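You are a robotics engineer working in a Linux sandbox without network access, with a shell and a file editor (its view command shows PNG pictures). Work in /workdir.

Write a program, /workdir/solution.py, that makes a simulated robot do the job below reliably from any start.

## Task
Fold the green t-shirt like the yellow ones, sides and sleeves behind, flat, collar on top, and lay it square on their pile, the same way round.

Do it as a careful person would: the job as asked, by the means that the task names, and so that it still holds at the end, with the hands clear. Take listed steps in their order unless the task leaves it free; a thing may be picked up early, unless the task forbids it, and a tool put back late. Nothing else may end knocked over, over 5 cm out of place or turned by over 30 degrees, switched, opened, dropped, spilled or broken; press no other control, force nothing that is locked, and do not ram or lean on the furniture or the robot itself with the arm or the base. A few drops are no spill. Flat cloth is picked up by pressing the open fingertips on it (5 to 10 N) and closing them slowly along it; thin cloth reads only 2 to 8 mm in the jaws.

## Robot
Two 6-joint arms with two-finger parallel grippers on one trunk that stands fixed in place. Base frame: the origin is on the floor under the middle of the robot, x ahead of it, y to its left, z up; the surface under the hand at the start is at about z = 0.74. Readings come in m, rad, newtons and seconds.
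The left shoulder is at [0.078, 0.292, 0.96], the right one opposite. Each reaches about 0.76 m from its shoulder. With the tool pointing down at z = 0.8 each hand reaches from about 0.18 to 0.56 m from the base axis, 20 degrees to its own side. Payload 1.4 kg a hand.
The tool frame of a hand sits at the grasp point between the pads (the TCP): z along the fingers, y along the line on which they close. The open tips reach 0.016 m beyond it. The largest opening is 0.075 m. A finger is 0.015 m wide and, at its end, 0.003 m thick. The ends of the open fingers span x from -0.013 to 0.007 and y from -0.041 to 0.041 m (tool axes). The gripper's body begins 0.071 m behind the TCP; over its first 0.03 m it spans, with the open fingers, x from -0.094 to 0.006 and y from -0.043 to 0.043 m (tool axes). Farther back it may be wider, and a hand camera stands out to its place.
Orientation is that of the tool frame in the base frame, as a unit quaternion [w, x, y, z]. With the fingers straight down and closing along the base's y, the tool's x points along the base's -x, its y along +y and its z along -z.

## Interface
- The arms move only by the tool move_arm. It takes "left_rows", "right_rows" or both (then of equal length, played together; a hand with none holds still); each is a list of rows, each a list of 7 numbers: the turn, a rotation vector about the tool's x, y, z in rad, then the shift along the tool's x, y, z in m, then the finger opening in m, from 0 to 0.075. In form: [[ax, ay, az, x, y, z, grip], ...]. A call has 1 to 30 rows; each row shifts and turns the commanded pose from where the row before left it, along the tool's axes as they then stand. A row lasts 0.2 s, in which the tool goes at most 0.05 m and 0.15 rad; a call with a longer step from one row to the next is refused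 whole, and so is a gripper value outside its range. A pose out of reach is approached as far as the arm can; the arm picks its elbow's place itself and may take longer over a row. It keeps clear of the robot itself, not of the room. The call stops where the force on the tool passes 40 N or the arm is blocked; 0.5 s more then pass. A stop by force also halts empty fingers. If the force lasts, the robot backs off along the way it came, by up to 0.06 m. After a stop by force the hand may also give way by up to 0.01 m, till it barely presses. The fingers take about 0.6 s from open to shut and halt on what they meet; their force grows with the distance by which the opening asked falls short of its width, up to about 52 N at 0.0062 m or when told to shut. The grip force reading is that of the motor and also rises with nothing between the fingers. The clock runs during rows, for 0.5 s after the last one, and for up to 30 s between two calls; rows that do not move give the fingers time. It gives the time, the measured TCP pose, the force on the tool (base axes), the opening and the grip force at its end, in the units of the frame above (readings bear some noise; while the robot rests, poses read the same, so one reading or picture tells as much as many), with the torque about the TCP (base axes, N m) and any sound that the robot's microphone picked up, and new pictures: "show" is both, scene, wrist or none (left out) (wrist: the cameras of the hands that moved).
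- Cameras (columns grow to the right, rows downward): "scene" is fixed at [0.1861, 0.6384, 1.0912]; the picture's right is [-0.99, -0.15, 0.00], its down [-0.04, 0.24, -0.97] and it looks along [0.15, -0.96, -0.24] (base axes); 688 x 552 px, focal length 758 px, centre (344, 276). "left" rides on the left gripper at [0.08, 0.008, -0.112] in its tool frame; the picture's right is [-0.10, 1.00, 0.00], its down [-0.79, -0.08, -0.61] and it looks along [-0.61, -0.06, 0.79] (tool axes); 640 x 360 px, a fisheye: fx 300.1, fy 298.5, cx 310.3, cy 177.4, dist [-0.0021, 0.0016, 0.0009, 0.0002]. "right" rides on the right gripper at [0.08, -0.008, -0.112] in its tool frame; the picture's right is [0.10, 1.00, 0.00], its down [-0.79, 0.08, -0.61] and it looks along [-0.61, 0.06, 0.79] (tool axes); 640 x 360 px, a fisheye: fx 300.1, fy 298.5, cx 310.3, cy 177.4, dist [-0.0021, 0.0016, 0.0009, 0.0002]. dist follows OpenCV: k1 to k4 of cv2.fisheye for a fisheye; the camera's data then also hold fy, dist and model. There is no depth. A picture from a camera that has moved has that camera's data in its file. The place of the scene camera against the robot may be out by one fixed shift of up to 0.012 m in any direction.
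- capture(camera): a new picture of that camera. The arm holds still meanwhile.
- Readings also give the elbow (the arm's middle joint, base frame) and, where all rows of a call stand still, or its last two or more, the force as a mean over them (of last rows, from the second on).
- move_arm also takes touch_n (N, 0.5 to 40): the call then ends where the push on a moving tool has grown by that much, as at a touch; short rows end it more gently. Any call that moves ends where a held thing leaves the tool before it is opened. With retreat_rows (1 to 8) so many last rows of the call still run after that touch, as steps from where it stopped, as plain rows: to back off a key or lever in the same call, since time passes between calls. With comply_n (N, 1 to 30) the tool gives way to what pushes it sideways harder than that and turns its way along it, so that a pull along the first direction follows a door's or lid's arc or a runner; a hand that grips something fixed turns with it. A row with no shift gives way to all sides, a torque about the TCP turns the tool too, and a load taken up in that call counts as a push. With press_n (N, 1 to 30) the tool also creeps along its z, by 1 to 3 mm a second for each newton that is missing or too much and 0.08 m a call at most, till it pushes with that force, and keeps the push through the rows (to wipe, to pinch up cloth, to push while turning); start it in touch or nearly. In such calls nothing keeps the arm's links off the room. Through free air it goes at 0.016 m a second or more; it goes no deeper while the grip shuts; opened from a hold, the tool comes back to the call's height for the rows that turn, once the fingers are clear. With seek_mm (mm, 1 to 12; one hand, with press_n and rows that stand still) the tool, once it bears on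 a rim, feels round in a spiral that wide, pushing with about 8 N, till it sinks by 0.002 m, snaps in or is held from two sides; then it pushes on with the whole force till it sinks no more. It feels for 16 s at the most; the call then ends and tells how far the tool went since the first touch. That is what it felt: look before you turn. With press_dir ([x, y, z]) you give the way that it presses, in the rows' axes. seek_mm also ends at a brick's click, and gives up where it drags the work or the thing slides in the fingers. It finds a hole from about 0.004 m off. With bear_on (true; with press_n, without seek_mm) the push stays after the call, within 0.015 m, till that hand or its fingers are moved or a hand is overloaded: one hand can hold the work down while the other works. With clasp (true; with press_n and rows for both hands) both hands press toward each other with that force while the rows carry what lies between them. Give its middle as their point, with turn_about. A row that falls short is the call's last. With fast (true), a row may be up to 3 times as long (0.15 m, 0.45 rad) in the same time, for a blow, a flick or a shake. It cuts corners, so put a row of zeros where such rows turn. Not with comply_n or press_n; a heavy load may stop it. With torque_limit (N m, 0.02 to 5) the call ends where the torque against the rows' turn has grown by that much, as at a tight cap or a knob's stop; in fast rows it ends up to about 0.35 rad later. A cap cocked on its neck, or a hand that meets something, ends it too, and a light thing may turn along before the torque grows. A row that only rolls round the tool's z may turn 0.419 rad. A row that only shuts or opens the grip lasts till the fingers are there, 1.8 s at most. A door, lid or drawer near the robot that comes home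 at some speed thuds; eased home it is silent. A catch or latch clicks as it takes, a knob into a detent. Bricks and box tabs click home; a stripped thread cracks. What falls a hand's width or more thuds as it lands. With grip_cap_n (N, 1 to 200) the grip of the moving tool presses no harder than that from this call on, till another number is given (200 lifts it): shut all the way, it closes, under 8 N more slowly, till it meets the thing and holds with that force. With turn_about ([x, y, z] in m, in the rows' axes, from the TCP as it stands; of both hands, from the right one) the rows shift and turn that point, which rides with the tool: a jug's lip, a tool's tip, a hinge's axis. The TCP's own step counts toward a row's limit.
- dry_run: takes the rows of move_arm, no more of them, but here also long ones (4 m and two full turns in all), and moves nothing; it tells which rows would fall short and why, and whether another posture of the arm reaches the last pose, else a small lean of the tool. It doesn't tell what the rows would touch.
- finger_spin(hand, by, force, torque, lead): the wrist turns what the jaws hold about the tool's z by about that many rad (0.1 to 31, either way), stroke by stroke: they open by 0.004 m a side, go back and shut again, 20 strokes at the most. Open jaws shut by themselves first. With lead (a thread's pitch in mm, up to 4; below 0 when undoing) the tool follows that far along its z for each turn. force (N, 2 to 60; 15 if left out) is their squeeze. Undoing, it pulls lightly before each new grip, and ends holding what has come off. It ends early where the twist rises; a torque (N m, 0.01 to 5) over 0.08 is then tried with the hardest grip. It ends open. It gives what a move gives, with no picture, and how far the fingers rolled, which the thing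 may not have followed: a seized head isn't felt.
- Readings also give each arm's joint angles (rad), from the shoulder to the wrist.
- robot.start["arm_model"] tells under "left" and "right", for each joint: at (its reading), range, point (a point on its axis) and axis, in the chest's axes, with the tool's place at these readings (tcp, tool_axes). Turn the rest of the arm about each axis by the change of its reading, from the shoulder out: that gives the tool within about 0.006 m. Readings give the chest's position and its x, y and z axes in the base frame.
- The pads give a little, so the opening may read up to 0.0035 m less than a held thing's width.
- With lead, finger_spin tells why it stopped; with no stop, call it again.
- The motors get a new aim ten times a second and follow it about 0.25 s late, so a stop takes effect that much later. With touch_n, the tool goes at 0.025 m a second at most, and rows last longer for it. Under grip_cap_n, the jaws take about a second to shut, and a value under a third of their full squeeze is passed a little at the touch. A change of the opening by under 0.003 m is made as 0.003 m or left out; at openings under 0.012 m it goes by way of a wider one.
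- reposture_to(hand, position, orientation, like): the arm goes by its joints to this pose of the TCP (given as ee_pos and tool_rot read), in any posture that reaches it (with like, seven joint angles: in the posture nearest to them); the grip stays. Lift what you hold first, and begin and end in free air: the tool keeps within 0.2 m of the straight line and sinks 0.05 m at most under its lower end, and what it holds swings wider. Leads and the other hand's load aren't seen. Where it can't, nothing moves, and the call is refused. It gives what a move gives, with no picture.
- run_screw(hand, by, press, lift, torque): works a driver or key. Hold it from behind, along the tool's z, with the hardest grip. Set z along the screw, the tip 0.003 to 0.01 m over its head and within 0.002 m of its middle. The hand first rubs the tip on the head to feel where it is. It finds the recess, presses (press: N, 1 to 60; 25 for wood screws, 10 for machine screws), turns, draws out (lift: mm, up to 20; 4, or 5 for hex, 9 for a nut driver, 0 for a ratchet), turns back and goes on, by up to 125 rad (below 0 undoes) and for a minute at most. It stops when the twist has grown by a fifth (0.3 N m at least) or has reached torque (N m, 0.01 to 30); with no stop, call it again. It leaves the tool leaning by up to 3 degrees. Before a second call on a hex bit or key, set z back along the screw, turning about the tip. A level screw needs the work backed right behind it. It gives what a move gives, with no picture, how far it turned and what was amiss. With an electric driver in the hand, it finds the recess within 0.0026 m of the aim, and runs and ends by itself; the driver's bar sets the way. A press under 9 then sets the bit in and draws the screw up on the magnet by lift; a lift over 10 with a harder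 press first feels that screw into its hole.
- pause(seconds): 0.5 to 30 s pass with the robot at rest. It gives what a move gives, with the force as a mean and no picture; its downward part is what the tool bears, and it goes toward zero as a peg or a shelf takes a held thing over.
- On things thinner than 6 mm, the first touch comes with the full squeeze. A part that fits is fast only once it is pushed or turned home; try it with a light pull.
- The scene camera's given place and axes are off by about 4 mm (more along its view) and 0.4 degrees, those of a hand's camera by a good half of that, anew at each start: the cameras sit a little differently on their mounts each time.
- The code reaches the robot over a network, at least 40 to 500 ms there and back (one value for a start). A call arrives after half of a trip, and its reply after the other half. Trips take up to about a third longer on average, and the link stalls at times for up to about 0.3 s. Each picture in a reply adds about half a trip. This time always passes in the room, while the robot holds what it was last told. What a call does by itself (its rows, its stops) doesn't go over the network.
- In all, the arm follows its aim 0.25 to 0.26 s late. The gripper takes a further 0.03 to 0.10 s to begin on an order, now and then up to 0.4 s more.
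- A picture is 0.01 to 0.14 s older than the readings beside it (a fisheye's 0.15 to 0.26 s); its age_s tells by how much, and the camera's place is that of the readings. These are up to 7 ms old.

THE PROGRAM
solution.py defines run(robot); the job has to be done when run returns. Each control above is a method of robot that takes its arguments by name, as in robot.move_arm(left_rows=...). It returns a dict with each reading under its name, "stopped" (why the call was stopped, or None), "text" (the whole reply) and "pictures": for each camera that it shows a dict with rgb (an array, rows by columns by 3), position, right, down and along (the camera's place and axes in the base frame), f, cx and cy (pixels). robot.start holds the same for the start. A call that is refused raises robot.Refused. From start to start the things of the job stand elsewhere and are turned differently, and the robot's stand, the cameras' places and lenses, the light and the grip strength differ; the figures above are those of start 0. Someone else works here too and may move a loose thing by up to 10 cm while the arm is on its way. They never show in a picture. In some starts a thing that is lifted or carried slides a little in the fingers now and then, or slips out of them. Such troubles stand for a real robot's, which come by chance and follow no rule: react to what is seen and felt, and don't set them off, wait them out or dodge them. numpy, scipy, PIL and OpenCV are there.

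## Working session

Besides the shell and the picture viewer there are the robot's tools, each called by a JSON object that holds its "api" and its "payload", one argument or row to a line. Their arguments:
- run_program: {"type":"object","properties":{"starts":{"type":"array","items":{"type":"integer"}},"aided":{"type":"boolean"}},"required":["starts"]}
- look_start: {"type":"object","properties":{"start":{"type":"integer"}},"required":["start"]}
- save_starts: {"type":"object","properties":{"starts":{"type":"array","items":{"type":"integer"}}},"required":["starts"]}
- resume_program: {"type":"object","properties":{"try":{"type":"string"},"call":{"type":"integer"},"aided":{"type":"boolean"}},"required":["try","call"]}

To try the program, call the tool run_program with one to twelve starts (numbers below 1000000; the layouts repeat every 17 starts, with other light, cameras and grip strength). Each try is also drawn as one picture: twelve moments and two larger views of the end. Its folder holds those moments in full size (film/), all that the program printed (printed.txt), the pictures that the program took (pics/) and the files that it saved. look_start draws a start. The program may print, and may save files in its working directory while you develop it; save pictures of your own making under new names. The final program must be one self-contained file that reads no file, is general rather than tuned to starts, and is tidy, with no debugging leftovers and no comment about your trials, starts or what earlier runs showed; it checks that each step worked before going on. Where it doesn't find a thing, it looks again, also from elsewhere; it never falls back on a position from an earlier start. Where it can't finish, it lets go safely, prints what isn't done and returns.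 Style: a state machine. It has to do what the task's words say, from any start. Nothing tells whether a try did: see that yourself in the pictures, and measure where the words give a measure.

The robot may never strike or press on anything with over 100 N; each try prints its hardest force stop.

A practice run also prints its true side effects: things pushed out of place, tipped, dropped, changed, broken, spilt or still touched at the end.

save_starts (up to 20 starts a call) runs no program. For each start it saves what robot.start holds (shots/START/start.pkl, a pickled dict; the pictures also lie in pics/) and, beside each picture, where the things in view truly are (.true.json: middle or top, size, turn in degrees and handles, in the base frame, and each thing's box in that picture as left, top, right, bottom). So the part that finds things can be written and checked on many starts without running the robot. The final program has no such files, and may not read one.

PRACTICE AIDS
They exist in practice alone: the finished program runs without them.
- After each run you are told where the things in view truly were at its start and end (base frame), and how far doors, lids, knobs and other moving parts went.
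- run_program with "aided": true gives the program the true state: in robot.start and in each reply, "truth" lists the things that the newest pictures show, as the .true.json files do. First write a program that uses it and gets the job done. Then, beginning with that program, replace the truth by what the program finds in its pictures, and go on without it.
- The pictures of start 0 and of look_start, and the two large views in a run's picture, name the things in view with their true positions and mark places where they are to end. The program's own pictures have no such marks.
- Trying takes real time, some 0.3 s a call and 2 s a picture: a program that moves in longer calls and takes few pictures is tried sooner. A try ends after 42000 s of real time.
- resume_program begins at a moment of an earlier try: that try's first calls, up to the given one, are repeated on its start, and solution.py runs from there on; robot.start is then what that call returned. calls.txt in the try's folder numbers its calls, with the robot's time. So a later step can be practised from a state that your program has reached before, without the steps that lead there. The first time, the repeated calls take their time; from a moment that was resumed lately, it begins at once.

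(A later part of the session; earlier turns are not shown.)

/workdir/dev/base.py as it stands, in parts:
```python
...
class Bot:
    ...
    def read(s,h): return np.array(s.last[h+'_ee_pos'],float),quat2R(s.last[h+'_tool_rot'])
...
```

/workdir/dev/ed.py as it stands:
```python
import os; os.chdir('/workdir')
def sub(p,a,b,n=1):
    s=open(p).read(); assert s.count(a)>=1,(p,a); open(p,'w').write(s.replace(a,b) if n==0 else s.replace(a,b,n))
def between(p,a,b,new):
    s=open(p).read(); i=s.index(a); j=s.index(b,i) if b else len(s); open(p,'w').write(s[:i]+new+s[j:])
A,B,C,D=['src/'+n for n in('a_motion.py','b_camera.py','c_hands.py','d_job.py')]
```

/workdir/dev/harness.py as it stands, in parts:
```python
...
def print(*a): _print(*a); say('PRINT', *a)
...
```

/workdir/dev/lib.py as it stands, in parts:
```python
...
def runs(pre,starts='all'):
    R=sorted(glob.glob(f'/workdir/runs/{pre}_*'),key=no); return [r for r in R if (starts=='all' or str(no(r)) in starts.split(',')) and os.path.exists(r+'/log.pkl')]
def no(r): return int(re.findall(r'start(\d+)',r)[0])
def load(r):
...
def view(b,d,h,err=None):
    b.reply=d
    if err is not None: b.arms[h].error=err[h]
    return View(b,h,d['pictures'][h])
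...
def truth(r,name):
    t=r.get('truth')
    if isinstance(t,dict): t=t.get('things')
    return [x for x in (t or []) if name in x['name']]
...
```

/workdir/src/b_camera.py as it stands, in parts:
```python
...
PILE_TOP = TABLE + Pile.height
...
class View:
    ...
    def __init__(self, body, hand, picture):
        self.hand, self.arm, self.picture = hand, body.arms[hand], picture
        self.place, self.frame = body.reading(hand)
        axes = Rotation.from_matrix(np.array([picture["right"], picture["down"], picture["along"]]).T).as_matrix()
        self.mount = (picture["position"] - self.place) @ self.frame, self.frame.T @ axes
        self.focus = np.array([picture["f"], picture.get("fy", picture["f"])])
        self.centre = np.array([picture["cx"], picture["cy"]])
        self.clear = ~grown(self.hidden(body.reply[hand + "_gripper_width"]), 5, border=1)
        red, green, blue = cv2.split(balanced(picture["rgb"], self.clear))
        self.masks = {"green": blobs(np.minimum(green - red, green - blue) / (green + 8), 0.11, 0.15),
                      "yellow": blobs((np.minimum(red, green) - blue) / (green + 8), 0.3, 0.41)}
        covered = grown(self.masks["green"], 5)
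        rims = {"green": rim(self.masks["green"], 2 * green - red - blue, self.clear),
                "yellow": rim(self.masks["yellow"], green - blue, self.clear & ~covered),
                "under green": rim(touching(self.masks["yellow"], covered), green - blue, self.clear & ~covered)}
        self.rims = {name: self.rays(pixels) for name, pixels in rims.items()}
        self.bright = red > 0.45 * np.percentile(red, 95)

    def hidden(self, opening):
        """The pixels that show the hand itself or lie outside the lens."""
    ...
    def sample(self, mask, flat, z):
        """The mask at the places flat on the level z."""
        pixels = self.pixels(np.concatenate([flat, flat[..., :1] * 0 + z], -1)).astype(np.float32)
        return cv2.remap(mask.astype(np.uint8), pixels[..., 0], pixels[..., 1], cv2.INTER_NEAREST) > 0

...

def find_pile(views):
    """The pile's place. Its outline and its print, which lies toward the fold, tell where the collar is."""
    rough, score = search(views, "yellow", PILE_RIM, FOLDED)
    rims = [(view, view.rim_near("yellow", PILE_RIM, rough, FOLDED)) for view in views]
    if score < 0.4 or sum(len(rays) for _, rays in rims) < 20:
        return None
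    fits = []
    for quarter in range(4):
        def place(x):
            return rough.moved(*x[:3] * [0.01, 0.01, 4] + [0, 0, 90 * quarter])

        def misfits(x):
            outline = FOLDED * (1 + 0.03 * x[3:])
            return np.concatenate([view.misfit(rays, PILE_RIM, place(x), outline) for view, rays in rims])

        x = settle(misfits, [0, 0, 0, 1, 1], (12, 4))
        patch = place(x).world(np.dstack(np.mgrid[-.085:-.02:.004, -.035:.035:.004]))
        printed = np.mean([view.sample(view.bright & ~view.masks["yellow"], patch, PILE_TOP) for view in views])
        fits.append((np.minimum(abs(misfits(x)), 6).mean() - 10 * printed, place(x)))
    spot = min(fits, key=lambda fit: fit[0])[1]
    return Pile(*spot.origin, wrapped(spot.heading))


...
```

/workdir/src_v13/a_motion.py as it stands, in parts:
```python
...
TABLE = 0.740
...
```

View /workdir/dev/v.png

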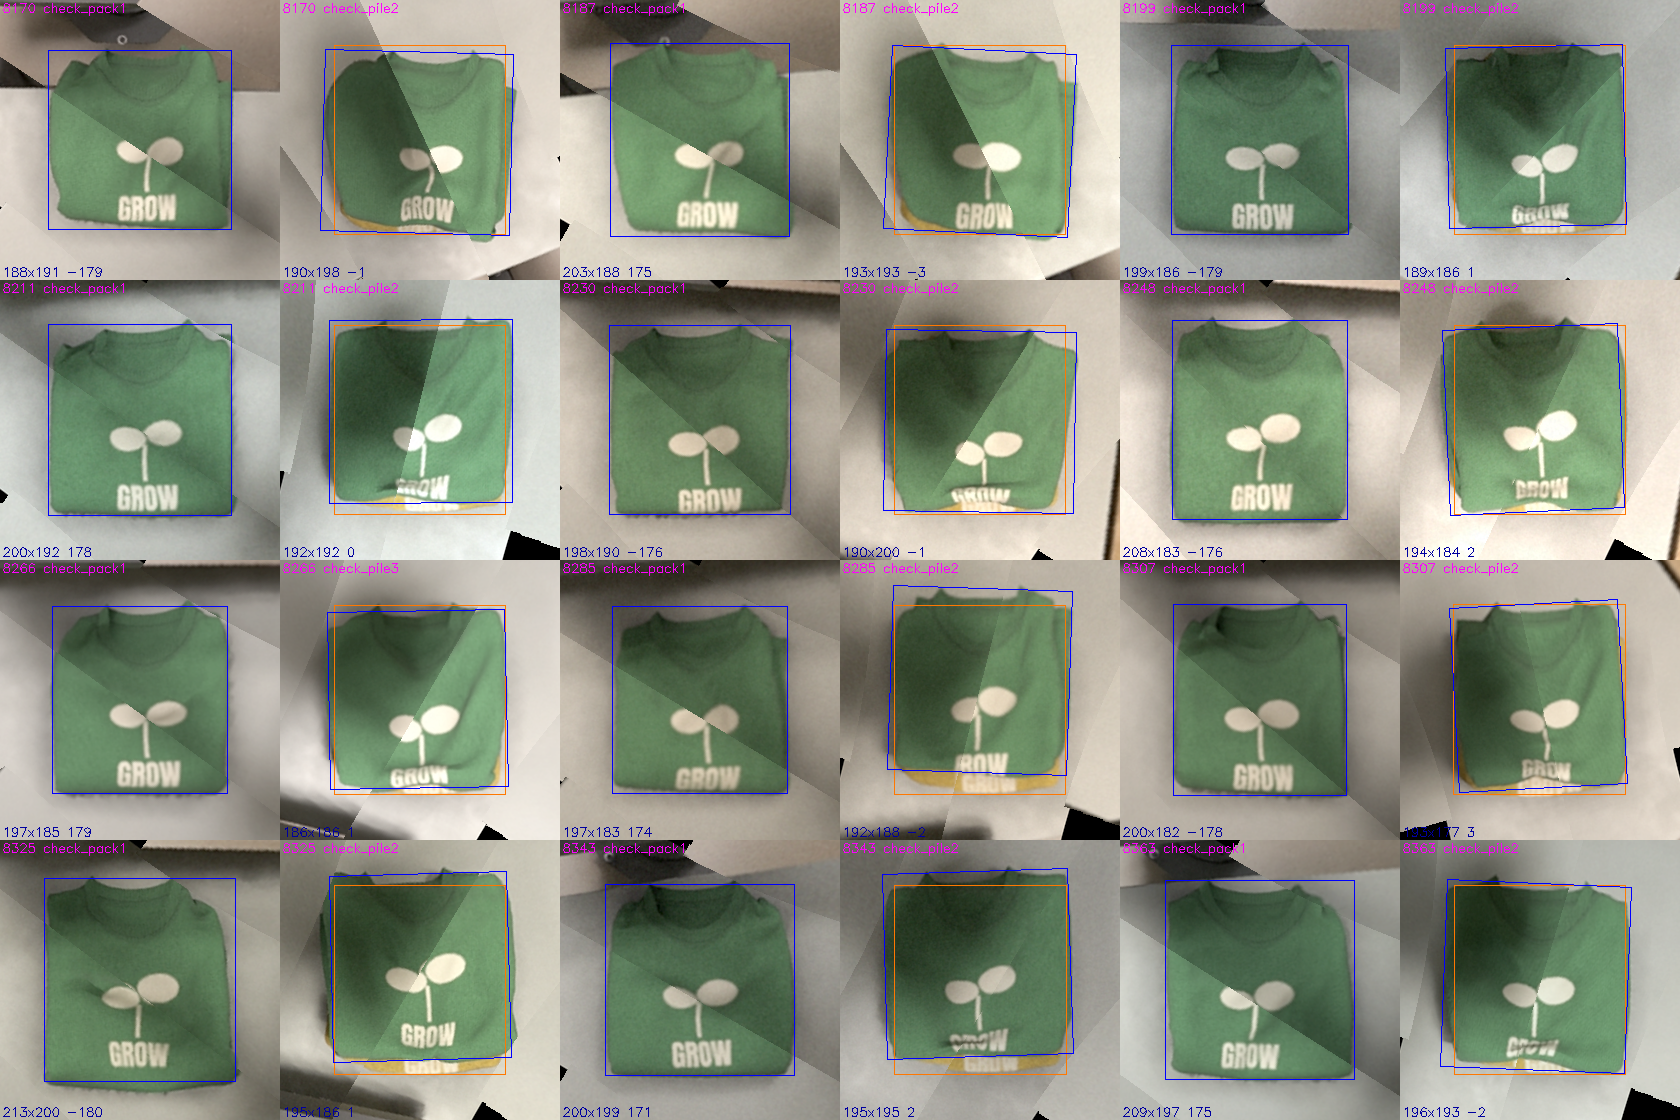

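```bash
cd /workdir; cd dev; export OMP_NUM_THREADS=1; cat > c35.py <<'E'
from lib import *
for r in runs(sys.argv[1]):
    L=pickle.load(open(r+'/log.pkl','rb')); o={}
    for d in L:
        if truth(d,'green') and re.match('check_shirt|check_strip|check_pack|check_pile',d['tag']): o[d['tag'].split('.')[0][6:]]=round(1000*(truth(d,'green')[0]['top_z']-(PILE_TOP if re.match('check_pile|square',d['tag']) else TABLE)))
    print(no(r),no(r)//17%12%3,o)
E
python c35.py 020 | sort -k2,2 -s; python c34.py 020 | sort -k3,3 -s| cut -c1-200; python c30.py 020 | cut -c1-140; grep -hE "fold_side2|tuck|check_strip|PRINT|STOP" ../runs/020_start8325/say.txt | grep -v " cor " | cut -c1-190; grep -h -E "PRINT|STOP" ../runs/020_start*/say.txt | grep -v -i done
```

```text
8170 0 {'shirt1': 7, 'shirt2': 48, 'strip1': 49, 'pack1': 43, 'pile1': 38, 'pile2': 38}
8211 0 {'shirt1': 9, 'shirt2': 41, 'strip1': 37, 'pack1': 36, 'pile1': 36, 'pile2': 35}
8266 0 {'shirt1': 9, 'shirt2': 38, 'strip1': 42, 'pack1': 43, 'pile1': 40, 'pile2': 37, 'pile3': 41}
8325 0 {'shirt1': 8, 'shirt2': 26, 'strip1': 24, 'strip2': 24, 'pack1': 42, 'pile1': 34, 'pile2': 35}
8187 1 {'shirt1': 7, 'shirt2': 38, 'strip1': 43, 'pack1': 38, 'pile1': 42, 'pile2': 37}
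8230 1 {'shirt1': 25, 'strip1': 40, 'pack1': 38, 'pile1': 35, 'pile2': 40}
8285 1 {'shirt1': 9, 'shirt2': 29, 'strip1': 33, 'pack1': 38, 'pile1': 35, 'pile2': 31}
8343 1 {'shirt1': 8, 'shirt2': 36, 'strip1': 36, 'pack1': 33, 'pile1': 33, 'pile2': 34}
8199 2 {'shirt1': 8, 'shirt2': 30, 'strip1': 39, 'pack1': 33, 'pile1': 32, 'pile2': 37}
8248 2 {'shirt1': 9, 'shirt2': 24, 'strip1': 30, 'pack1': 38, 'pile1': 37, 'pile2': 37}
8307 2 {'shirt1': 8, 'shirt2': 29, 'strip1': 31, 'pack1': 41, 'pile1': 33, 'pile2': 36}
8363 2 {'shirt1': 7, 'shirt2': 37, 'strip1': 39, 'pack1': 43, 'pile1': 37, 'pile2': 37}
8170 v0 l HEM w  80 press  -7 shut  -7 end  41 corner  41> 35 body  12> 12 g 1.8 | CUFF w  90  82 press [-20.  -6.] shut [-15. -12.] end [289.  -0.] corner [282. -32.] neck   7>  8>  8 g 1.8
8187 v1 l HEM w  98 press  -2 shut -13 end  55 corner  54> 54 body   1>  4 g 2.1 | CUFF w 101  86 press [-14.  -8.] shut [-14.  -8.] end [289. -12.] corner [295. -29.] neck  -0> -0>-29 g 1.8
8199 v2 l HEM w  77 press -12 shut -14 end  35 corner  41> 30 body  11> 10 g 2.8 | CUFF w  93  85 press [-23.  -4.] shut [-18.  -8.] end [274.   1.] corner [294. -37.] neck   6> 10>-18 g 1.4
8211 v3 l HEM w  84 press  -9 shut -12 end  41 corner  38> 35 body   7>  3 g 2.5 | CUFF w  93  86 press [-23.  -6.] shut [-20. -10.] end [282.  -3.] corner [288. -12.] neck  10> 10>  9 g 1.9
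8230 v0 l HEM w  79 press  -7 shut  -9 end  45 corner  61> 44 body  12>  9 g 2.5 | CUFF w  66  82 press [-20.  -3.] shut [-18.  -7.] end [275.  -6.] corner [288. -19.] neck   8> 10> 11 g 2.1
8248 v1 l HEM w  82 press  -9 shut  -8 end  41 corner  44> 44 body  11>  5 g 2.3 | CUFF w  87  80 press [-23.  -4.] shut [-19. -10.] end [270.  -1.] corner [280. -25.] neck   5>  7>  7 g 1.7
8266 v2 l HEM w  81 press -10 shut -13 end  37 corner  47> 30 body   7>  2 g 3.2 | CUFF w  77  78 press [-24.  -4.] shut [-20.  -8.] end [269.   1.] corner [279.   2.] neck   8>  9>  9 g 1.4
8285 v3 l HEM w  82 press  -9 shut -11 end  39 corner  40> 32 body  13>  3 g 3.1 | CUFF w  76  65 press [-19.  -4.] shut [-16.  -9.] end [276.  -3.] corner [258. -38.] neck   9> 12> 11 g 1.7
8307 v0 l HEM w  87 press  -7 shut -11 end  40 corner  53> 40 body  11>  5 g 1.8 | CUFF w  89  82 press [-24.  -1.] shut [-20.  -4.] end [271.   2.] corner [266. -42.] neck   8>  9>  4 g 1.8
8325 v1 l HEM w nan press  -9 shut -11 end -323 corner 141>142 body  10> 10 g 0.0 | CUFF w  87  77 press [-25.  -7.] shut [-22. -10.] end [268. -11.] corner [268. -29.] neck   7>  7>  7 g 1.5
8343 v2 l HEM w  83 press  -6 shut -11 end  41 corner  41> 34 body  12> 11 g 2.4 | CUFF w 106  95 press [-21.  -2.] shut [-17.  -6.] end [288.   3.] corner [292. -28.] neck  11> 11>-14 g 2.0
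8363 v3 l HEM w  89 press  -0 shut  -2 end  51 corner  48> 36 body  13>  8 g 2.2 | CUFF w 124 100 press [-14.  -5.] shut [-10.  -8.] end [283.   1.] corner [252. -39.] neck   5>  7>-42 g 2.1
8170 v0 r HEM w  77 press -10 shut -14 end  36 corner  37> 33 body   8>  6 g 1.8 | CUFF w  70  66 press [-26.  -7.] shut [-22. -12.] end [267.  -5.] corner [288.   1.] neck   8> 10> 10 g 1.6
8187 v1 r HEM w  56 press  -8 shut -10 end  40 corner  43> 32 body  11>  8 g 2.2 | CUFF w  67  75 press [-26.  -5.] shut [-21. -10.] end [273.  -4.] corner [292.  -8.] neck   6>  9>  9 g 1.8
8199 v2 r HEM w  71 press  -2 shut  -4 end  45 corner  44> 33 body  11>  9 g 2.2 | CUFF w  84  75 press [-21. -10.] shut [-16. -13.] end [276.  -4.] corner [279. -30.] neck   7>  7>  7 g 2.2
8211 v3 r HEM w  60 press -11 shut -10 end  37 corner  41> 17 body  16> 15 g 1.9 | CUFF w  84  82 press [-22.  -3.] shut [-16.  -9.] end [268.  -5.] corner [280.  -9.] neck   8> 14> 14 g 1.6
8230 v0 r HEM w  70 press  -3 shut  -4 end  48 corner  44> 24 body  12> 10 g 2.4 | CUFF w  91  85 press [-17.  -7.] shut [-12. -11.] end [280.  -4.] corner [276. -35.] neck   4>  6> -3 g 1.8
8248 v1 r HEM w  85 press  -6 shut -12 end  43 corner  37> 36 body   7>  6 g 1.7 | CUFF w  79  77 press [-19.  -6.] shut [-15.  -9.] end [275.  -5.] corner [284. -48.] neck   8>  8>  8 g 1.7
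8266 v2 r HEM w  70 press  -6 shut  -9 end  43 corner  39> 19 body  14>  9 g 2.3 | CUFF w  90  82 press [-16.  -7.] shut [-13. -10.] end [283.  -5.] corner [282.  -8.] neck   9> 10> 10 g 2.0
8285 v3 r HEM w  79 press  -9 shut  -9 end  41 corner  46> 42 body  14> 13 g 2.0 | CUFF w  93  87 press [-20. -10.] shut [-16. -14.] end [280.  -3.] corner [287. -22.] neck   7>  8>  8 g 2.0
8307 v0 r HEM w  76 press  -6 shut -12 end  43 corner  40> 29 body   9>  8 g 2.1 | CUFF w  84  78 press [-18.  -7.] shut [-14. -11.] end [277.  -3.] corner [277. -35.] neck  10> 11> 11 g 1.8
8325 v1 r HEM w  83 press  -8 shut -10 end  41 corner  41> 39 body  10> 10 g 1.9 | CUFF w  97  93 press [-15.  -5.] shut [-11.  -9.] end [280.  -7.] corner [285. -16.] neck   8>  8>  8 g 1.5
8343 v2 r HEM w  62 press -12 shut -11 end  36 corner  42> 23 body  16> 15 g 3.1 | CUFF w  81  73 press [-20.  -5.] shut [-15. -10.] end [268.  -8.] corner [276. -15.] neck  11> 14> 14 g 2.0
8363 v3 r HEM w  62 press  -7 shut -10 end  41 corner  37>  3 body   8>  4 g 2.5 | CUFF w  71  72 press [-18. -10.] shut [-12. -16.] end [279. -10.] corner [293.  -9.] neck   3>  7>  7 g 1.6
8230 1 l w 3.2      lean 27 head -76 tilt -0.3 op 33 zc  0.8 dz  0.3 out [374.  78.] in [342.  70.] side   8 gap   4 F 13 drag 1 dt 1.8
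8325 1 l w 4.2      lean 31 head -73 tilt -0.7 op 33 zc -0.1 dz  0.3 out [371.  80.] in [340.  71.] side  11 gap   9 F 9 drag 6 dt 5.6
8266 1 l w 3.8      lean 31 head -75 tilt -0.2 op 33 zc -0.0 dz  0.1 out [380.  76.] in [348.  67.] side  13 gap  -7 F 10 drag 7 dt 5.6
8248 1 l w 3.0      lean 34 head -77 tilt -0.8 op 33 zc -0.5 dz -0.0 out [373.  75.] in [341.  68.] side  10 gap  -7 F 10 drag 11 dt 5.6
8307 1 l w 5.3      lean 34 head -71 tilt -0.0 op 33 zc  0.5 dz  0.3 out [383.  72.] in [352.  61.] side  13 gap  -4 F 10 drag 10 dt 5.6
8170 1 l w 5.0      lean 35 head -74 tilt  0.5 op 33 zc  0.3 dz  0.0 out [383.  70.] in [352.  61.] side   8 gap   3 F 9 drag 5 dt 5.9
8285 1 l w 4.8      lean 36 head -77 tilt -0.4 op 33 zc  1.1 dz  0.8 out [383.  62.] in [351.  54.] side  13 gap  -9 F 8 drag 5 dt 5.6
8211 1 l w 5.1      lean 36 head -72 tilt -0.4 op 33 zc  1.8 dz  0.3 out [379.  73.] in [348.  63.] side  14 gap  -5 F 10 drag 10 dt 5.6
8199 1 l w 4.2      lean 39 head -73 tilt -0.0 op 33 zc  2.0 dz  0.7 out [382.  75.] in [350.  66.] side  13 gap  -5 F 8 drag 9 dt 5.7
8187 1 l w 2.5      lean 39 head -66 tilt  0.3 op 33 zc  0.6 dz  0.1 out [384.  68.] in [354.  55.] side  14 gap   1 F 9 drag 5 dt 5.7
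8343 1 l w 3.7      lean 42 head -66 tilt  0.4 op 33 zc  3.0 dz  0.3 out [379.  78.] in [349.  65.] side  16 gap  -3 F 8 drag 9 dt 5.9
8363 1 l w 2.9      lean 43 head -60 tilt -0.1 op 33 zc  1.4 dz  0.2 out [372.  84.] in [344.  68.] side  19 gap  -2 F 8 drag 10 dt 5.6
8363 1 r w 4.7      lean 21 head -76 tilt -0.1 op 33 zc  1.0 dz  0.2 out [380.  73.] in [348.  64.] side   5 gap   2 F 11 drag 10 dt 5.6
8343 1 r w 2.4      lean 25 head -75 tilt -0.1 op 33 zc  1.3 dz  0.5 out [378.  74.] in [346.  66.] side   8 gap  13 F 11 drag 9 dt 5.9
8187 1 r w 4.8      lean 29 head -74 tilt -0.8 op 33 zc -0.1 dz -0.6 out [370.  76.] in [339.  66.] side   7 gap  -3 F 11 drag 5 dt 5.7
8211 1 r w 4.2      lean 30 head -67 tilt -0.8 op 32 zc  0.8 dz  0.4 out [375.  80.] in [345.  67.] side  13 gap   0 F 10 drag 10 dt 5.6
8285 1 r w 4.4      lean 32 head -72 tilt -0.8 op 33 zc  0.3 dz  0.2 out [374.  75.] in [343.  65.] side  11 gap   2 F 10 drag 5 dt 5.6
8325 1 r w 5.7      lean 34 head -72 tilt -0.5 op 33 zc  0.5 dz  0.5 out [370.  81.] in [339.  70.] side  12 gap  -5 F 9 drag 6 dt 5.6
8199 1 r w 4.2      lean 35 head -73 tilt -0.6 op 33 zc  0.6 dz  0.3 out [379.  68.] in [348.  58.] side  13 gap  -4 F 9 drag 9 dt 5.7
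8170 1 r w 4.6      lean 35 head -75 tilt -0.2 op 33 zc  1.0 dz  0.4 out [377.  70.] in [345.  62.] side  10 gap   8 F 9 drag 5 dt 5.9
8307 1 r w 4.6      lean 38 head -70 tilt  0.5 op 33 zc  2.1 dz  0.5 out [384.  67.] in [354.  56.] side  14 gap  -2 F 10 drag 10 dt 5.6
8266 1 r w 4.3      lean 40 head -69 tilt  0.2 op 33 zc  3.1 dz -0.5 out [383.  67.] in [352.  55.] side  15 gap  -3 F 8 drag 7 dt 5.6
8230 1 r w 1.5      lean 41 head -67 tilt -0.4 op 32 zc  1.9 dz  0.8 out [378.  76.] in [348.  64.] side  16 gap  -5 F 8 drag 1 dt 1.8
8248 1 r w 2.6      lean 42 head -68 tilt  0.2 op 33 zc  3.6 dz  0.4 out [383.  65.] in [352.  53.] side  15 gap  -4 F 9 drag 11 dt 5.6
27 fold_side2.pinch.hover.go n=7 t=45.4 rt=644 | l [508,230,785,28,2,7] d[-15,11,3] F[-1,0,1] w=44.1/0 | r [268,124,781,165,1,16] d[3,-9,-1] F[-1,-2,0] w=43.7/0
28 fold_side2.pinch.views n=1 t=46.1 rt=648 | l [511,228,784,30,1,7] d[-5,4,1] F[-3,0,-1] w=44.1/0 | r [267,127,781,167,0,16] d[0,-2,0] F[0,-1,1] w=43.7/0
29 fold_side2.pinch.press n=3 t=47.4 rt=659 | l [519,224,747,32,1,7] d[-4,5,1] F[-1,0,0] w=27.7/0 | r [264,130,748,168,1,16] d[-1,-3,1] F[0,-3,5] w=27.7/1
30 fold_side2.pinch.press.still n=5 t=49.0 rt=695 | l [520,224,741,31,0,7] d[-3,4,-5] F[-5,1,10] w=27.7/0 | r [264,130,747,168,1,16] d[-1,-4,0] F[0,0,9] w=27.7/0
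31 fold_side2.pinch.still n=1 t=54.6 rt=836 | l [523,221,741,32,-1,7] d[1,2,4] F[-2,0,8] w=1.9/59 | r [264,129,747,168,1,16] d[-1,-5,4] F[1,0,11] w=1.5/30
32 fold_side2.carry n=14 t=57.5 rt=917 | l [521,97,861,-1,2,14] d[7,107,102] F[-1,0,0] w=1.5/59 | r [267,79,784,163,-9,18] d[-2,50,28] F[0,1,-1] w=0.0/8
  STOP fold_side2.carry stopped in row 8 (right hand): the held thing left the tool; the commanded pose is now the measured one []
33 fold_side2.release.still n=1 t=58.5 rt=947 | r [267,79,784,163,-9,18] d[0,0,0] F[0,-1,0] w=20.1/0
34 fold_side2.release n=3 t=59.7 rt=983 | r [268,58,831,162,-9,18] d[0,1,-2] F[0,0,-1] w=20.1/0
35 fold_side2 n=11 t=62.5 rt=1088 | r [460,-330,926,2,1,10] d[0,0,-3] F[1,-1,-1] w=20.1/0
36 fold_side2.carry n=7 t=64.6 rt=1172 | l [515,-11,760,-34,5,17] d[-2,4,0] F[-4,1,0] w=1.5/59
37 fold_side2.release.still n=1 t=65.6 rt=1218 | l [516,-12,760,-35,6,17] d[0,3,0] F[-3,2,0] w=19.8/0
38 fold_side2.release n=3 t=67.0 rt=1266 | l [517,-41,800,-36,5,22] d[0,1,-5] F[0,0,-1] w=19.8/0
39 fold_side2 n=7 t=69.0 rt=1285 | l [464,333,930,1,1,11] d[5,2,0] F[3,0,0] w=19.8/0
40 check_strip1.go n=5 t=70.6 rt=1290 | l [443,131,961,-76,10,4] d[-2,-6,1] F[-3,0,-1] w=19.8/0 | r [448,-152,959,75,-10,4] d[3,1,-1] F[-2,0,-1] w=20.1/0
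41 check_strip1.views n=1 t=71.4 rt=1295 | l [443,133,961,-78,10,3] d[-1,-1,1] F[-3,1,-1] w=19.8/0 | r [448,-153,960,76,-10,3] d[2,0,1] F[-3,-1,-1] w=20.1/0
  RES check_strip1.views <0.244,-0.012,1.1> 0.764 own [[6,-18,12],[5,143,16],[270,-21,21],[285,40,13],[379,15,2]]
42 tuck1.go n=5 t=73.3 rt=1300 | r [460,-336,933,3,-2,9] d[1,-6,4] F[3,-1,0] w=20.1/0
43 tuck1.pinch.hover.go n=5 t=75.1 rt=1304 | l [261,145,784,-4,2,-6] d[-8,16,2] F[2,-1,0] w=43.7/0
44 tuck1.pinch.views n=1 t=75.9 rt=1308 | l [266,138,781,-1,1,-5] d[1,2,-1] F[2,-1,-2] w=43.7/0
45 tuck1.pinch.press n=3 t=77.1 rt=1327 | l [271,129,747,1,0,-4] d[1,3,1] F[-1,0,1] w=27.7/0
46 tuck1.pinch.press.still n=5 t=78.7 rt=1397 | l [272,128,742,1,0,-4] d[2,1,-4] F[3,2,14] w=27.4/0
47 tuck1.pinch.still n=1 t=79.6 rt=1441 | l [272,123,742,2,-1,-4] d[2,-4,4] F[2,0,10] w=2.7/59
48 tuck1.carry n=5 t=81.2 rt=1519 | l [275,47,759,1,12,-3] d[5,-3,1] F[-1,2,0] w=2.7/59
49 tuck1.release.still n=1 t=82.3 rt=1567 | l [274,50,759,1,13,-3] d[4,-1,1] F[-2,2,0] w=19.8/0
50 tuck1.release n=3 t=83.5 rt=1611 | l [281,18,802,1,13,-2] d[7,-2,-3] F[0,0,-2] w=19.8/0
51 check_strip2.go n=6 t=85.2 rt=1615 | l [444,147,960,-73,11,3] d[1,5,0] F[0,1,0] w=19.8/0 | r [448,-142,963,75,-10,4] d[5,6,4] F[-3,-2,-1] w=20.1/0
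52 check_strip2.views n=1 t=86.0 rt=1620 | l [445,148,961,-76,11,2] d[2,4,1] F[2,-2,1] w=19.8/0 | r [449,-144,964,76,-10,3] d[3,2,2] F[-2,-1,0] w=20.1/0
  RES check_strip2.views <0.243,-0.004,0.1> 0.764 own [[5,-20,12],[14,40,13],[269,-24,21],[286,37,12],[380,11,2]]
PRINT Done: the folded shirt lies square on the pile. It measures 19.0 by 19.6 cm; its edges are up to 1.7 cm off the pile's.
  STOP fold_side2.carry stopped in row 8 (right hand): the held thing left the tool; the commanded pose is now the measured one []
numpy/_core/fromnumeric.py:3860: RuntimeWarning: Mean of empty slice.
  return _methods._mean(a, axis=axis, dtype=dtype,
numpy/_core/_methods.py:144: RuntimeWarning: invalid value encountered in scalar divide
  ret = ret.dtype.type(ret / rcount)
```

```bash
cd /workdir; cd dev; export OMP_NUM_THREADS=1; python tags.py 4 330 020 8170,8187,8230,8266,8325,8363 'check_pile..views#-2/right/130,0,490,250' 'check_pile..views#-1/right/130,0,490,250'; grep -h "square" ../runs/020_start8170/say.txt ../runs/020_start8285/say.txt ../runs/020_start8266/say.txt| grep -E "pinch.still|press.still|catch|carry" | cut -c1-150
```

```text
(1900, 990)
73 square1.pinch.press.still n=5 t=168.2 rt=3173 | r [379,-268,782,-110,-1,0] d[-2,1,-12] F[-4,-2,15] w=41.8/0
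74 square1.pinch.still n=1 t=169.9 rt=3214 | r [390,-269,782,-111,1,-1] d[8,0,4] F[-1,-2,9] w=3.4/50
75 square1.carry n=5 t=171.9 rt=3257 | r [342,-266,803,-110,10,0] d[-7,4,-1] F[2,-1,0] w=3.2/52
76 square1.catch_up n=1 t=173.3 rt=3282 | r [352,-271,805,-111,11,0] d[-4,3,0] F[-1,1,0] w=3.2/51
73 square1.pinch.press.still n=5 t=141.2 rt=2908 | r [295,-399,788,-106,-1,0] d[-3,0,-6] F[-2,0,7] w=41.5/0
74 square1.pinch.still n=1 t=142.2 rt=2954 | r [299,-399,787,-106,0,-1] d[1,0,4] F[-1,-2,8] w=3.7/50
75 square1.carry n=5 t=143.9 rt=3025 | r [254,-385,805,-107,10,0] d[-4,-1,1] F[2,0,0] w=3.7/50
76 square1.catch_up n=1 t=144.9 rt=3063 | r [259,-383,803,-105,11,0] d[-4,0,0] F[-1,1,1] w=3.7/50
73 square1.pinch.press.still n=5 t=145.4 rt=2777 | r [282,-381,786,-78,-1,0] d[-4,0,-6] F[0,-2,8] w=41.8/0
74 square1.pinch.still n=1 t=146.6 rt=2829 | r [286,-380,786,-78,0,0] d[0,1,3] F[0,-1,6] w=2.9/58
75 square1.carry n=4 t=148.1 rt=2882 | r [249,-381,803,-79,11,0] d[-2,0,0] F[1,0,0] w=2.9/58
85 square2.pinch.press.still n=5 t=163.0 rt=3016 | r [265,-411,784,-73,-1,0] d[-3,0,-9] F[0,-1,7] w=41.8/0
86 square2.pinch.still n=1 t=163.9 rt=3057 | r [270,-410,783,-74,1,0] d[2,1,3] F[1,0,8] w=4.9/58
87 square2.carry n=3 t=165.3 rt=3102 | r [252,-411,803,-74,10,0] d[-4,0,1] F[2,-1,0] w=4.9/58
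88 square2.catch_up n=1 t=166.2 rt=3121 | r [258,-413,805,-74,11,1] d[-2,-1,1] F[-1,1,0] w=4.9/58
```

View /workdir/dev/v.png

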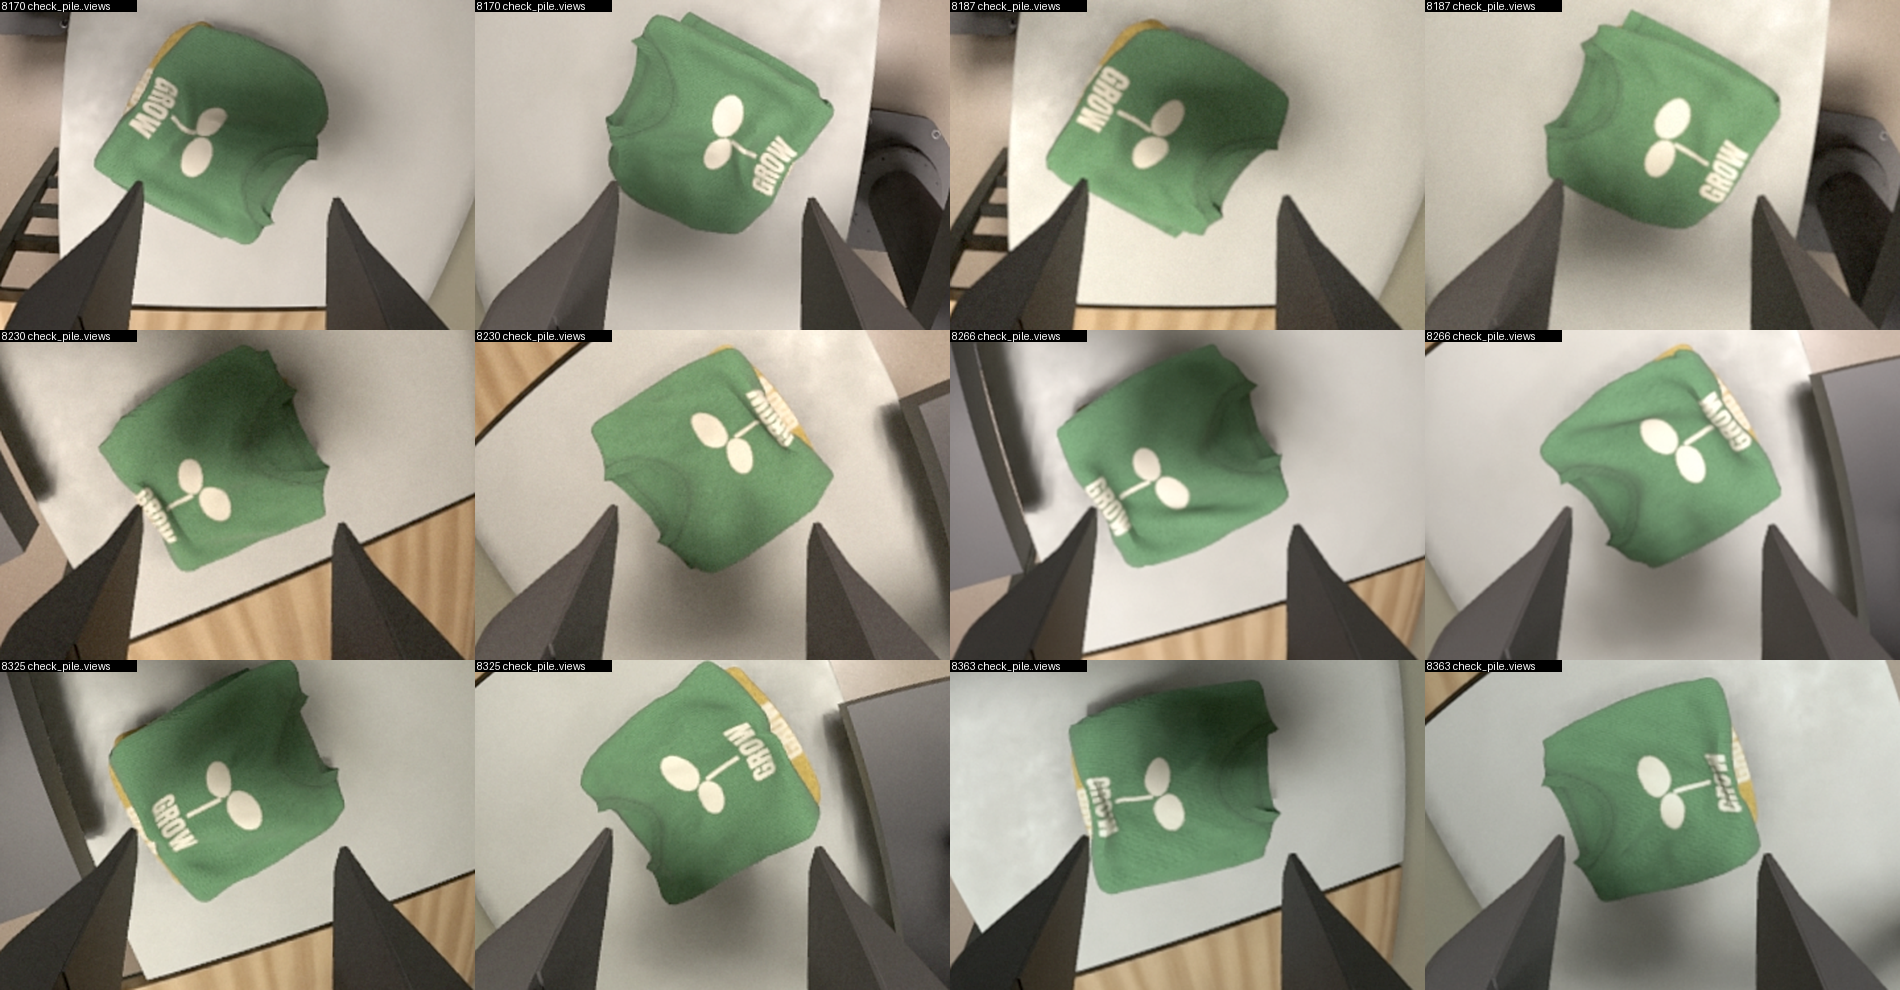

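View /workdir/runs/020_start8211/film.png

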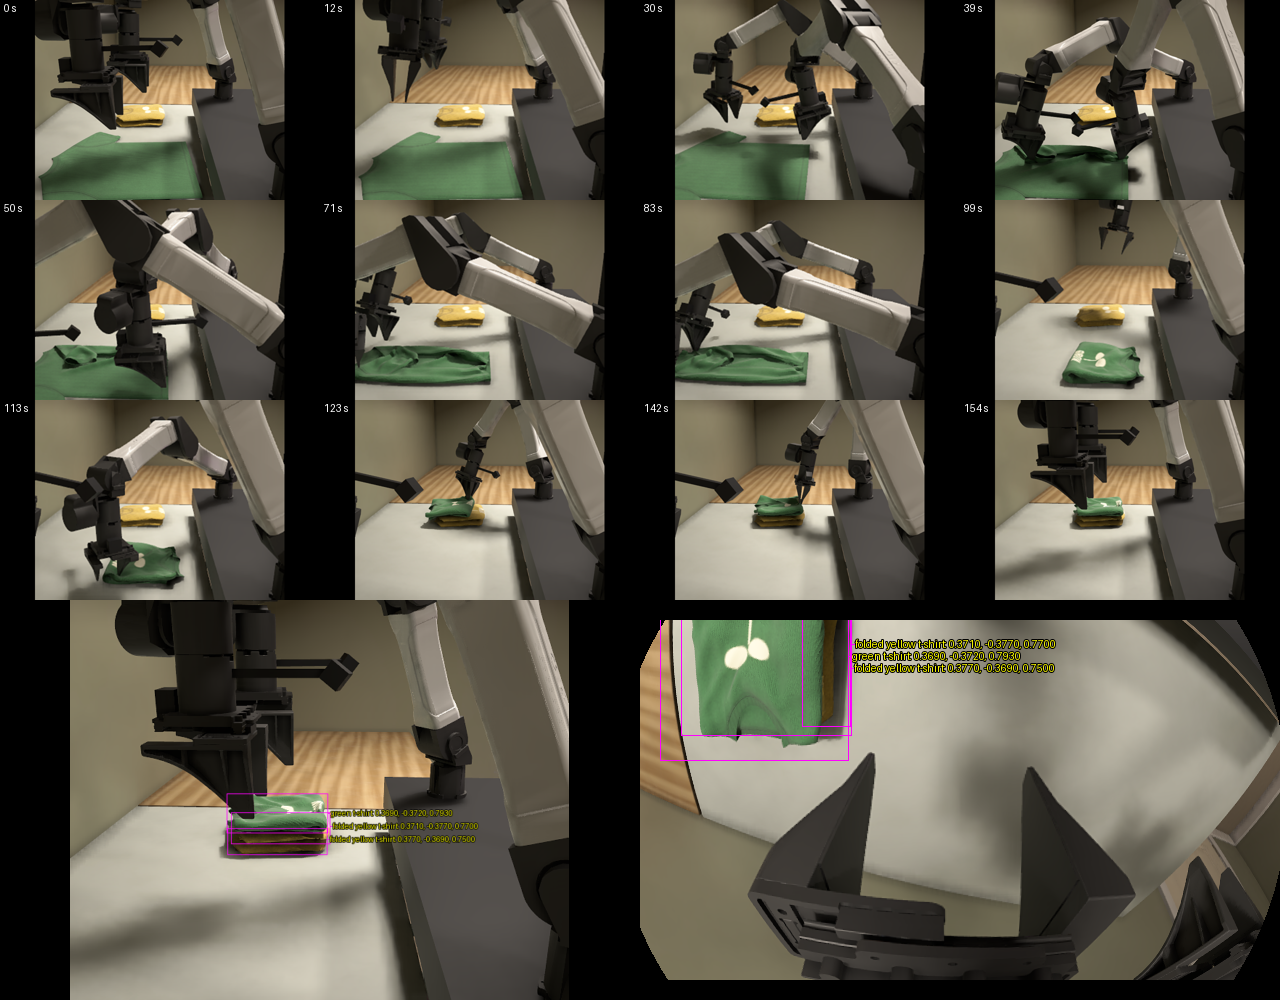

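```bash
cd /workdir; cd dev; export OMP_NUM_THREADS=1; python c31.py 020 | cut -c1-240; python top.py 6 020 8170,8187,8285 0.16,0.68,-0.13,0.17,0.001 check_strip1.views 'fold_half1.carry/0.755'
```

```text
8170 est [-2,3]   | H [363,1]   span [9,107]   hem [15,4]   top [384,2]   | H [8,-13]   span [-5,121]  hem [-1,3]   top [14,-11]  | hem [0,3]    top [-16,-13] fold [155,-4]  a -0 OFF [-16,-16] z 43 > [-11,-9]  > [-17,-12]
8187 est [-1,1]   | H [363,-11] span [17,110]  hem [15,29]  top [386,-9]  | H [10,-10]  span [0,126]   hem [3,26]   top [20,1]    | hem [3,27]   top [-15,4]  fold [171,8]   a -0 OFF [-18,-24] z 38 > [-11,-27] > [-12,-27]
8199 est [-6,2]   | H [361,-4]  span [4,111]   hem [15,-1]  top [387,2]   | H [6,-12]   span [4,133]   hem [1,1]    top [8,-3]    | hem [1,3]    top [-20,-1] fold [163,0]   a -0 OFF [-22,-4]  z 33 > [-5,5]    > [-6,6]   
8211 est [-7,5]   | H [352,-6]  span [7,118]   hem [12,4]   top [381,-3]  | H [1,-5]    span [1,141]   hem [3,1]    top [-7,2]    | hem [3,1]    top [-24,1]  fold [160,-10] a -3 OFF [-27,0]   z 36 > [-5,6]    > [-14,5]  
8230 est [-2,-1]  | H [356,4]   span [-14,122] hem [12,-8]  top [377,7]   | H [4,-13]   span [7,140]   hem [-9,-12] top [11,-8]   | hem [-10,-13] top [-23,-10] fold [156,-21] a -1 OFF [-12,3]   z 38 > [-1,14]   > [2,15]   
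8248 est [-4,2]   | H [363,5]   span [-12,110] hem [16,2]   top [393,6]   | H [0,-6]    span [0,129]   hem [2,-1]   top [3,-8]    | hem [3,0]    top [-31,-9] fold [158,8]   a  3 OFF [-34,-10] z 38 > [-4,8]    > [-22,8]  
8266 est [2,-4]   | H [364,1]   span [-1,112]  hem [13,-3]  top [388,6]   | H [9,-10]   span [0,127]   hem [5,-2]   top [17,-3]   | hem [5,-2]   top [-21,-1] fold [156,-18] a -0 OFF [-26,1]   z 43 > [-6,4]    > [-6,-1]  
8285 est [-1,5]   | H [358,8]   span [11,104]  hem [13,5]   top [382,4]   | H [10,-5]   span [6,125]   hem [-6,7]   top [17,-8]   | hem [-5,7]   top [-16,-10] fold [159,-13] a -6 OFF [-11,-17] z 38 > [-1,-17]  > [-1,-23] 
8307 est [0,5]    | H [366,2]   span [0,106]   hem [15,0]   top [389,2]   | H [11,-8]   span [2,122]   hem [0,-6]   top [10,-9]   | hem [-1,-6]  top [-19,-11] fold [165,3]   a -1 OFF [-18,-6]  z 41 > [-4,2]    > [-6,2]   
8325 est [-4,-4]  | H [355,2]   span [-11,128] hem [16,-5]  top [386,-1]  | H [1,-14]   span [-5,146]  hem [8,-4]   top [-4,-20]  | hem [8,-4]   top [-34,-23] fold [157,0]   a  3 OFF [-42,-19] z 42 > [-19,-3]  > [-32,0]  
8343 est [-3,2]   | H [360,-6]  span [5,119]   hem [14,6]   top [387,-2]  | H [3,-8]    span [2,135]   hem [7,7]    top [-1,-2]   | hem [6,8]    top [-28,3]  fold [160,-15] a -6 OFF [-34,-6]  z 33 > [-5,1]    > [-15,0]  
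8363 est [-1,15]  | H [359,6]   span [-3,125]  hem [14,13]  top [390,-3]  | H [4,1]     span [-8,146]  hem [-2,11]  top [-2,0]    | hem [-3,11]  top [-28,0]  fold [153,28]  a  7 OFF [-25,-11] z 43 > [-8,2]    > [-18,2]  
(520, 1806, 3)
```

View /workdir/dev/v.png

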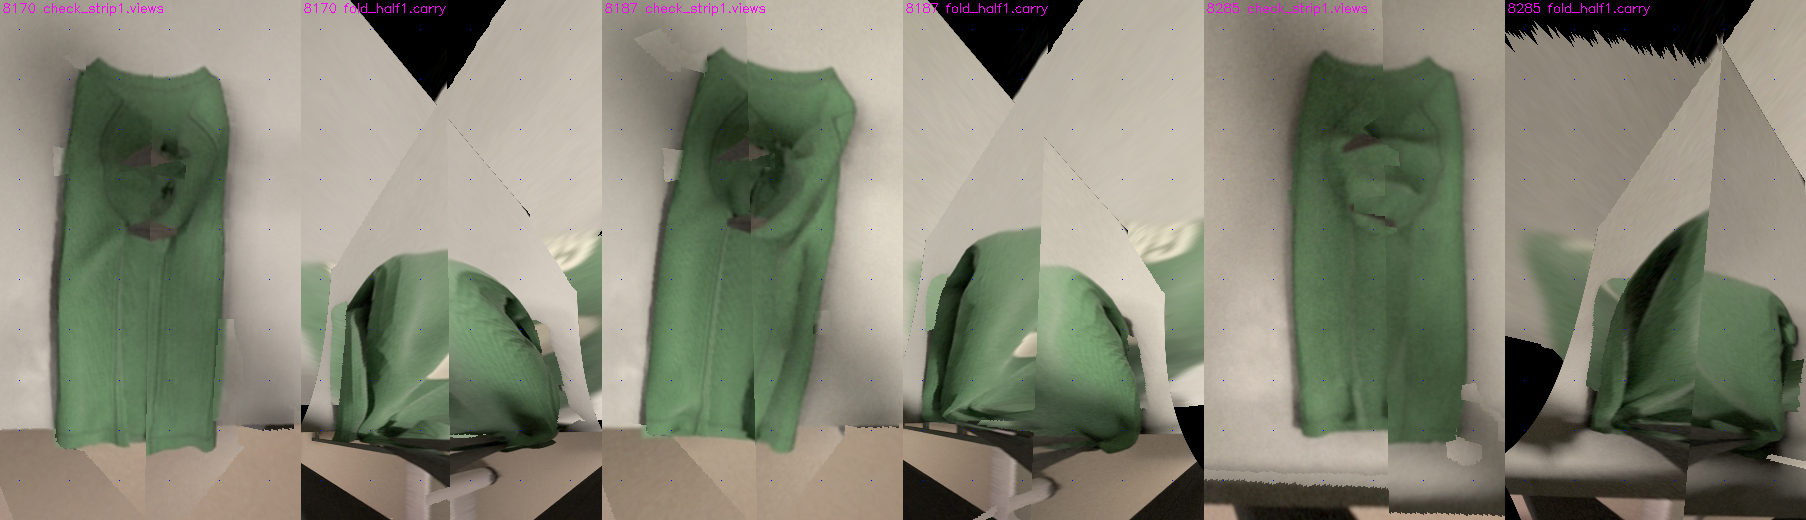

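```bash
cd /workdir && cp -r src src_v14; python - <<'E'
exec(open('dev/ed.py').read())
sub(B,'''        self.bright = red > 0.45 * np.percentile(red, 95)
''','''        self.bright = red > 0.45 * np.percentile(red, 95)
        self.masks["table"] = covered | self.bright & (red - blue < 0.27 * green)
''')
sub(B,'''def find_pile(views):''','''def find_table_edge(views):
    """How far ahead of the robot the table begins."""
    flat = np.dstack(np.mgrid[0.18:0.32:0.002, -0.15:0.2:0.005])
    table = sum(view.sample(view.clear & view.masks["table"], flat, TABLE).sum(1) for view in views)
    other = sum(view.sample(view.clear & ~view.masks["table"], flat, TABLE).sum(1) for view in views)
    return flat[np.cumsum(other - table).argmax(), 0, 0]


def find_pile(views):''')
E
cd dev; OMP_NUM_THREADS=1 python - <<'E'
from lib import *
o={}
for pre in ('017','018','019','020'):
  for r in runs(pre):
    L,b=load(r); d=[d for d in L if d['tag']=='survey1.views'][-1]
    o.setdefault(no(r)%17,[]).append(round(1000*find_table_edge([view(b,d,h) for h in d['pictures']])))
for k in sorted(o): print(k,o[k])
E
```

```text
0 [180, 180, 180]
1 [182, 180]
2 [180, 180, 182]
3 [180, 180]
4 [184, 182, 184]
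5 [194, 194, 196]
6 [180, 190]
7 [180, 182]
8 [202, 206]
9 [196, 194, 192, 192, 192, 196]
10 [244, 248, 248, 248]
11 [180, 180]
12 [180, 180, 180]
13 [202, 196]
14 [180, 180, 180]
15 [180, 180, 180]
16 [196, 200, 200]
```

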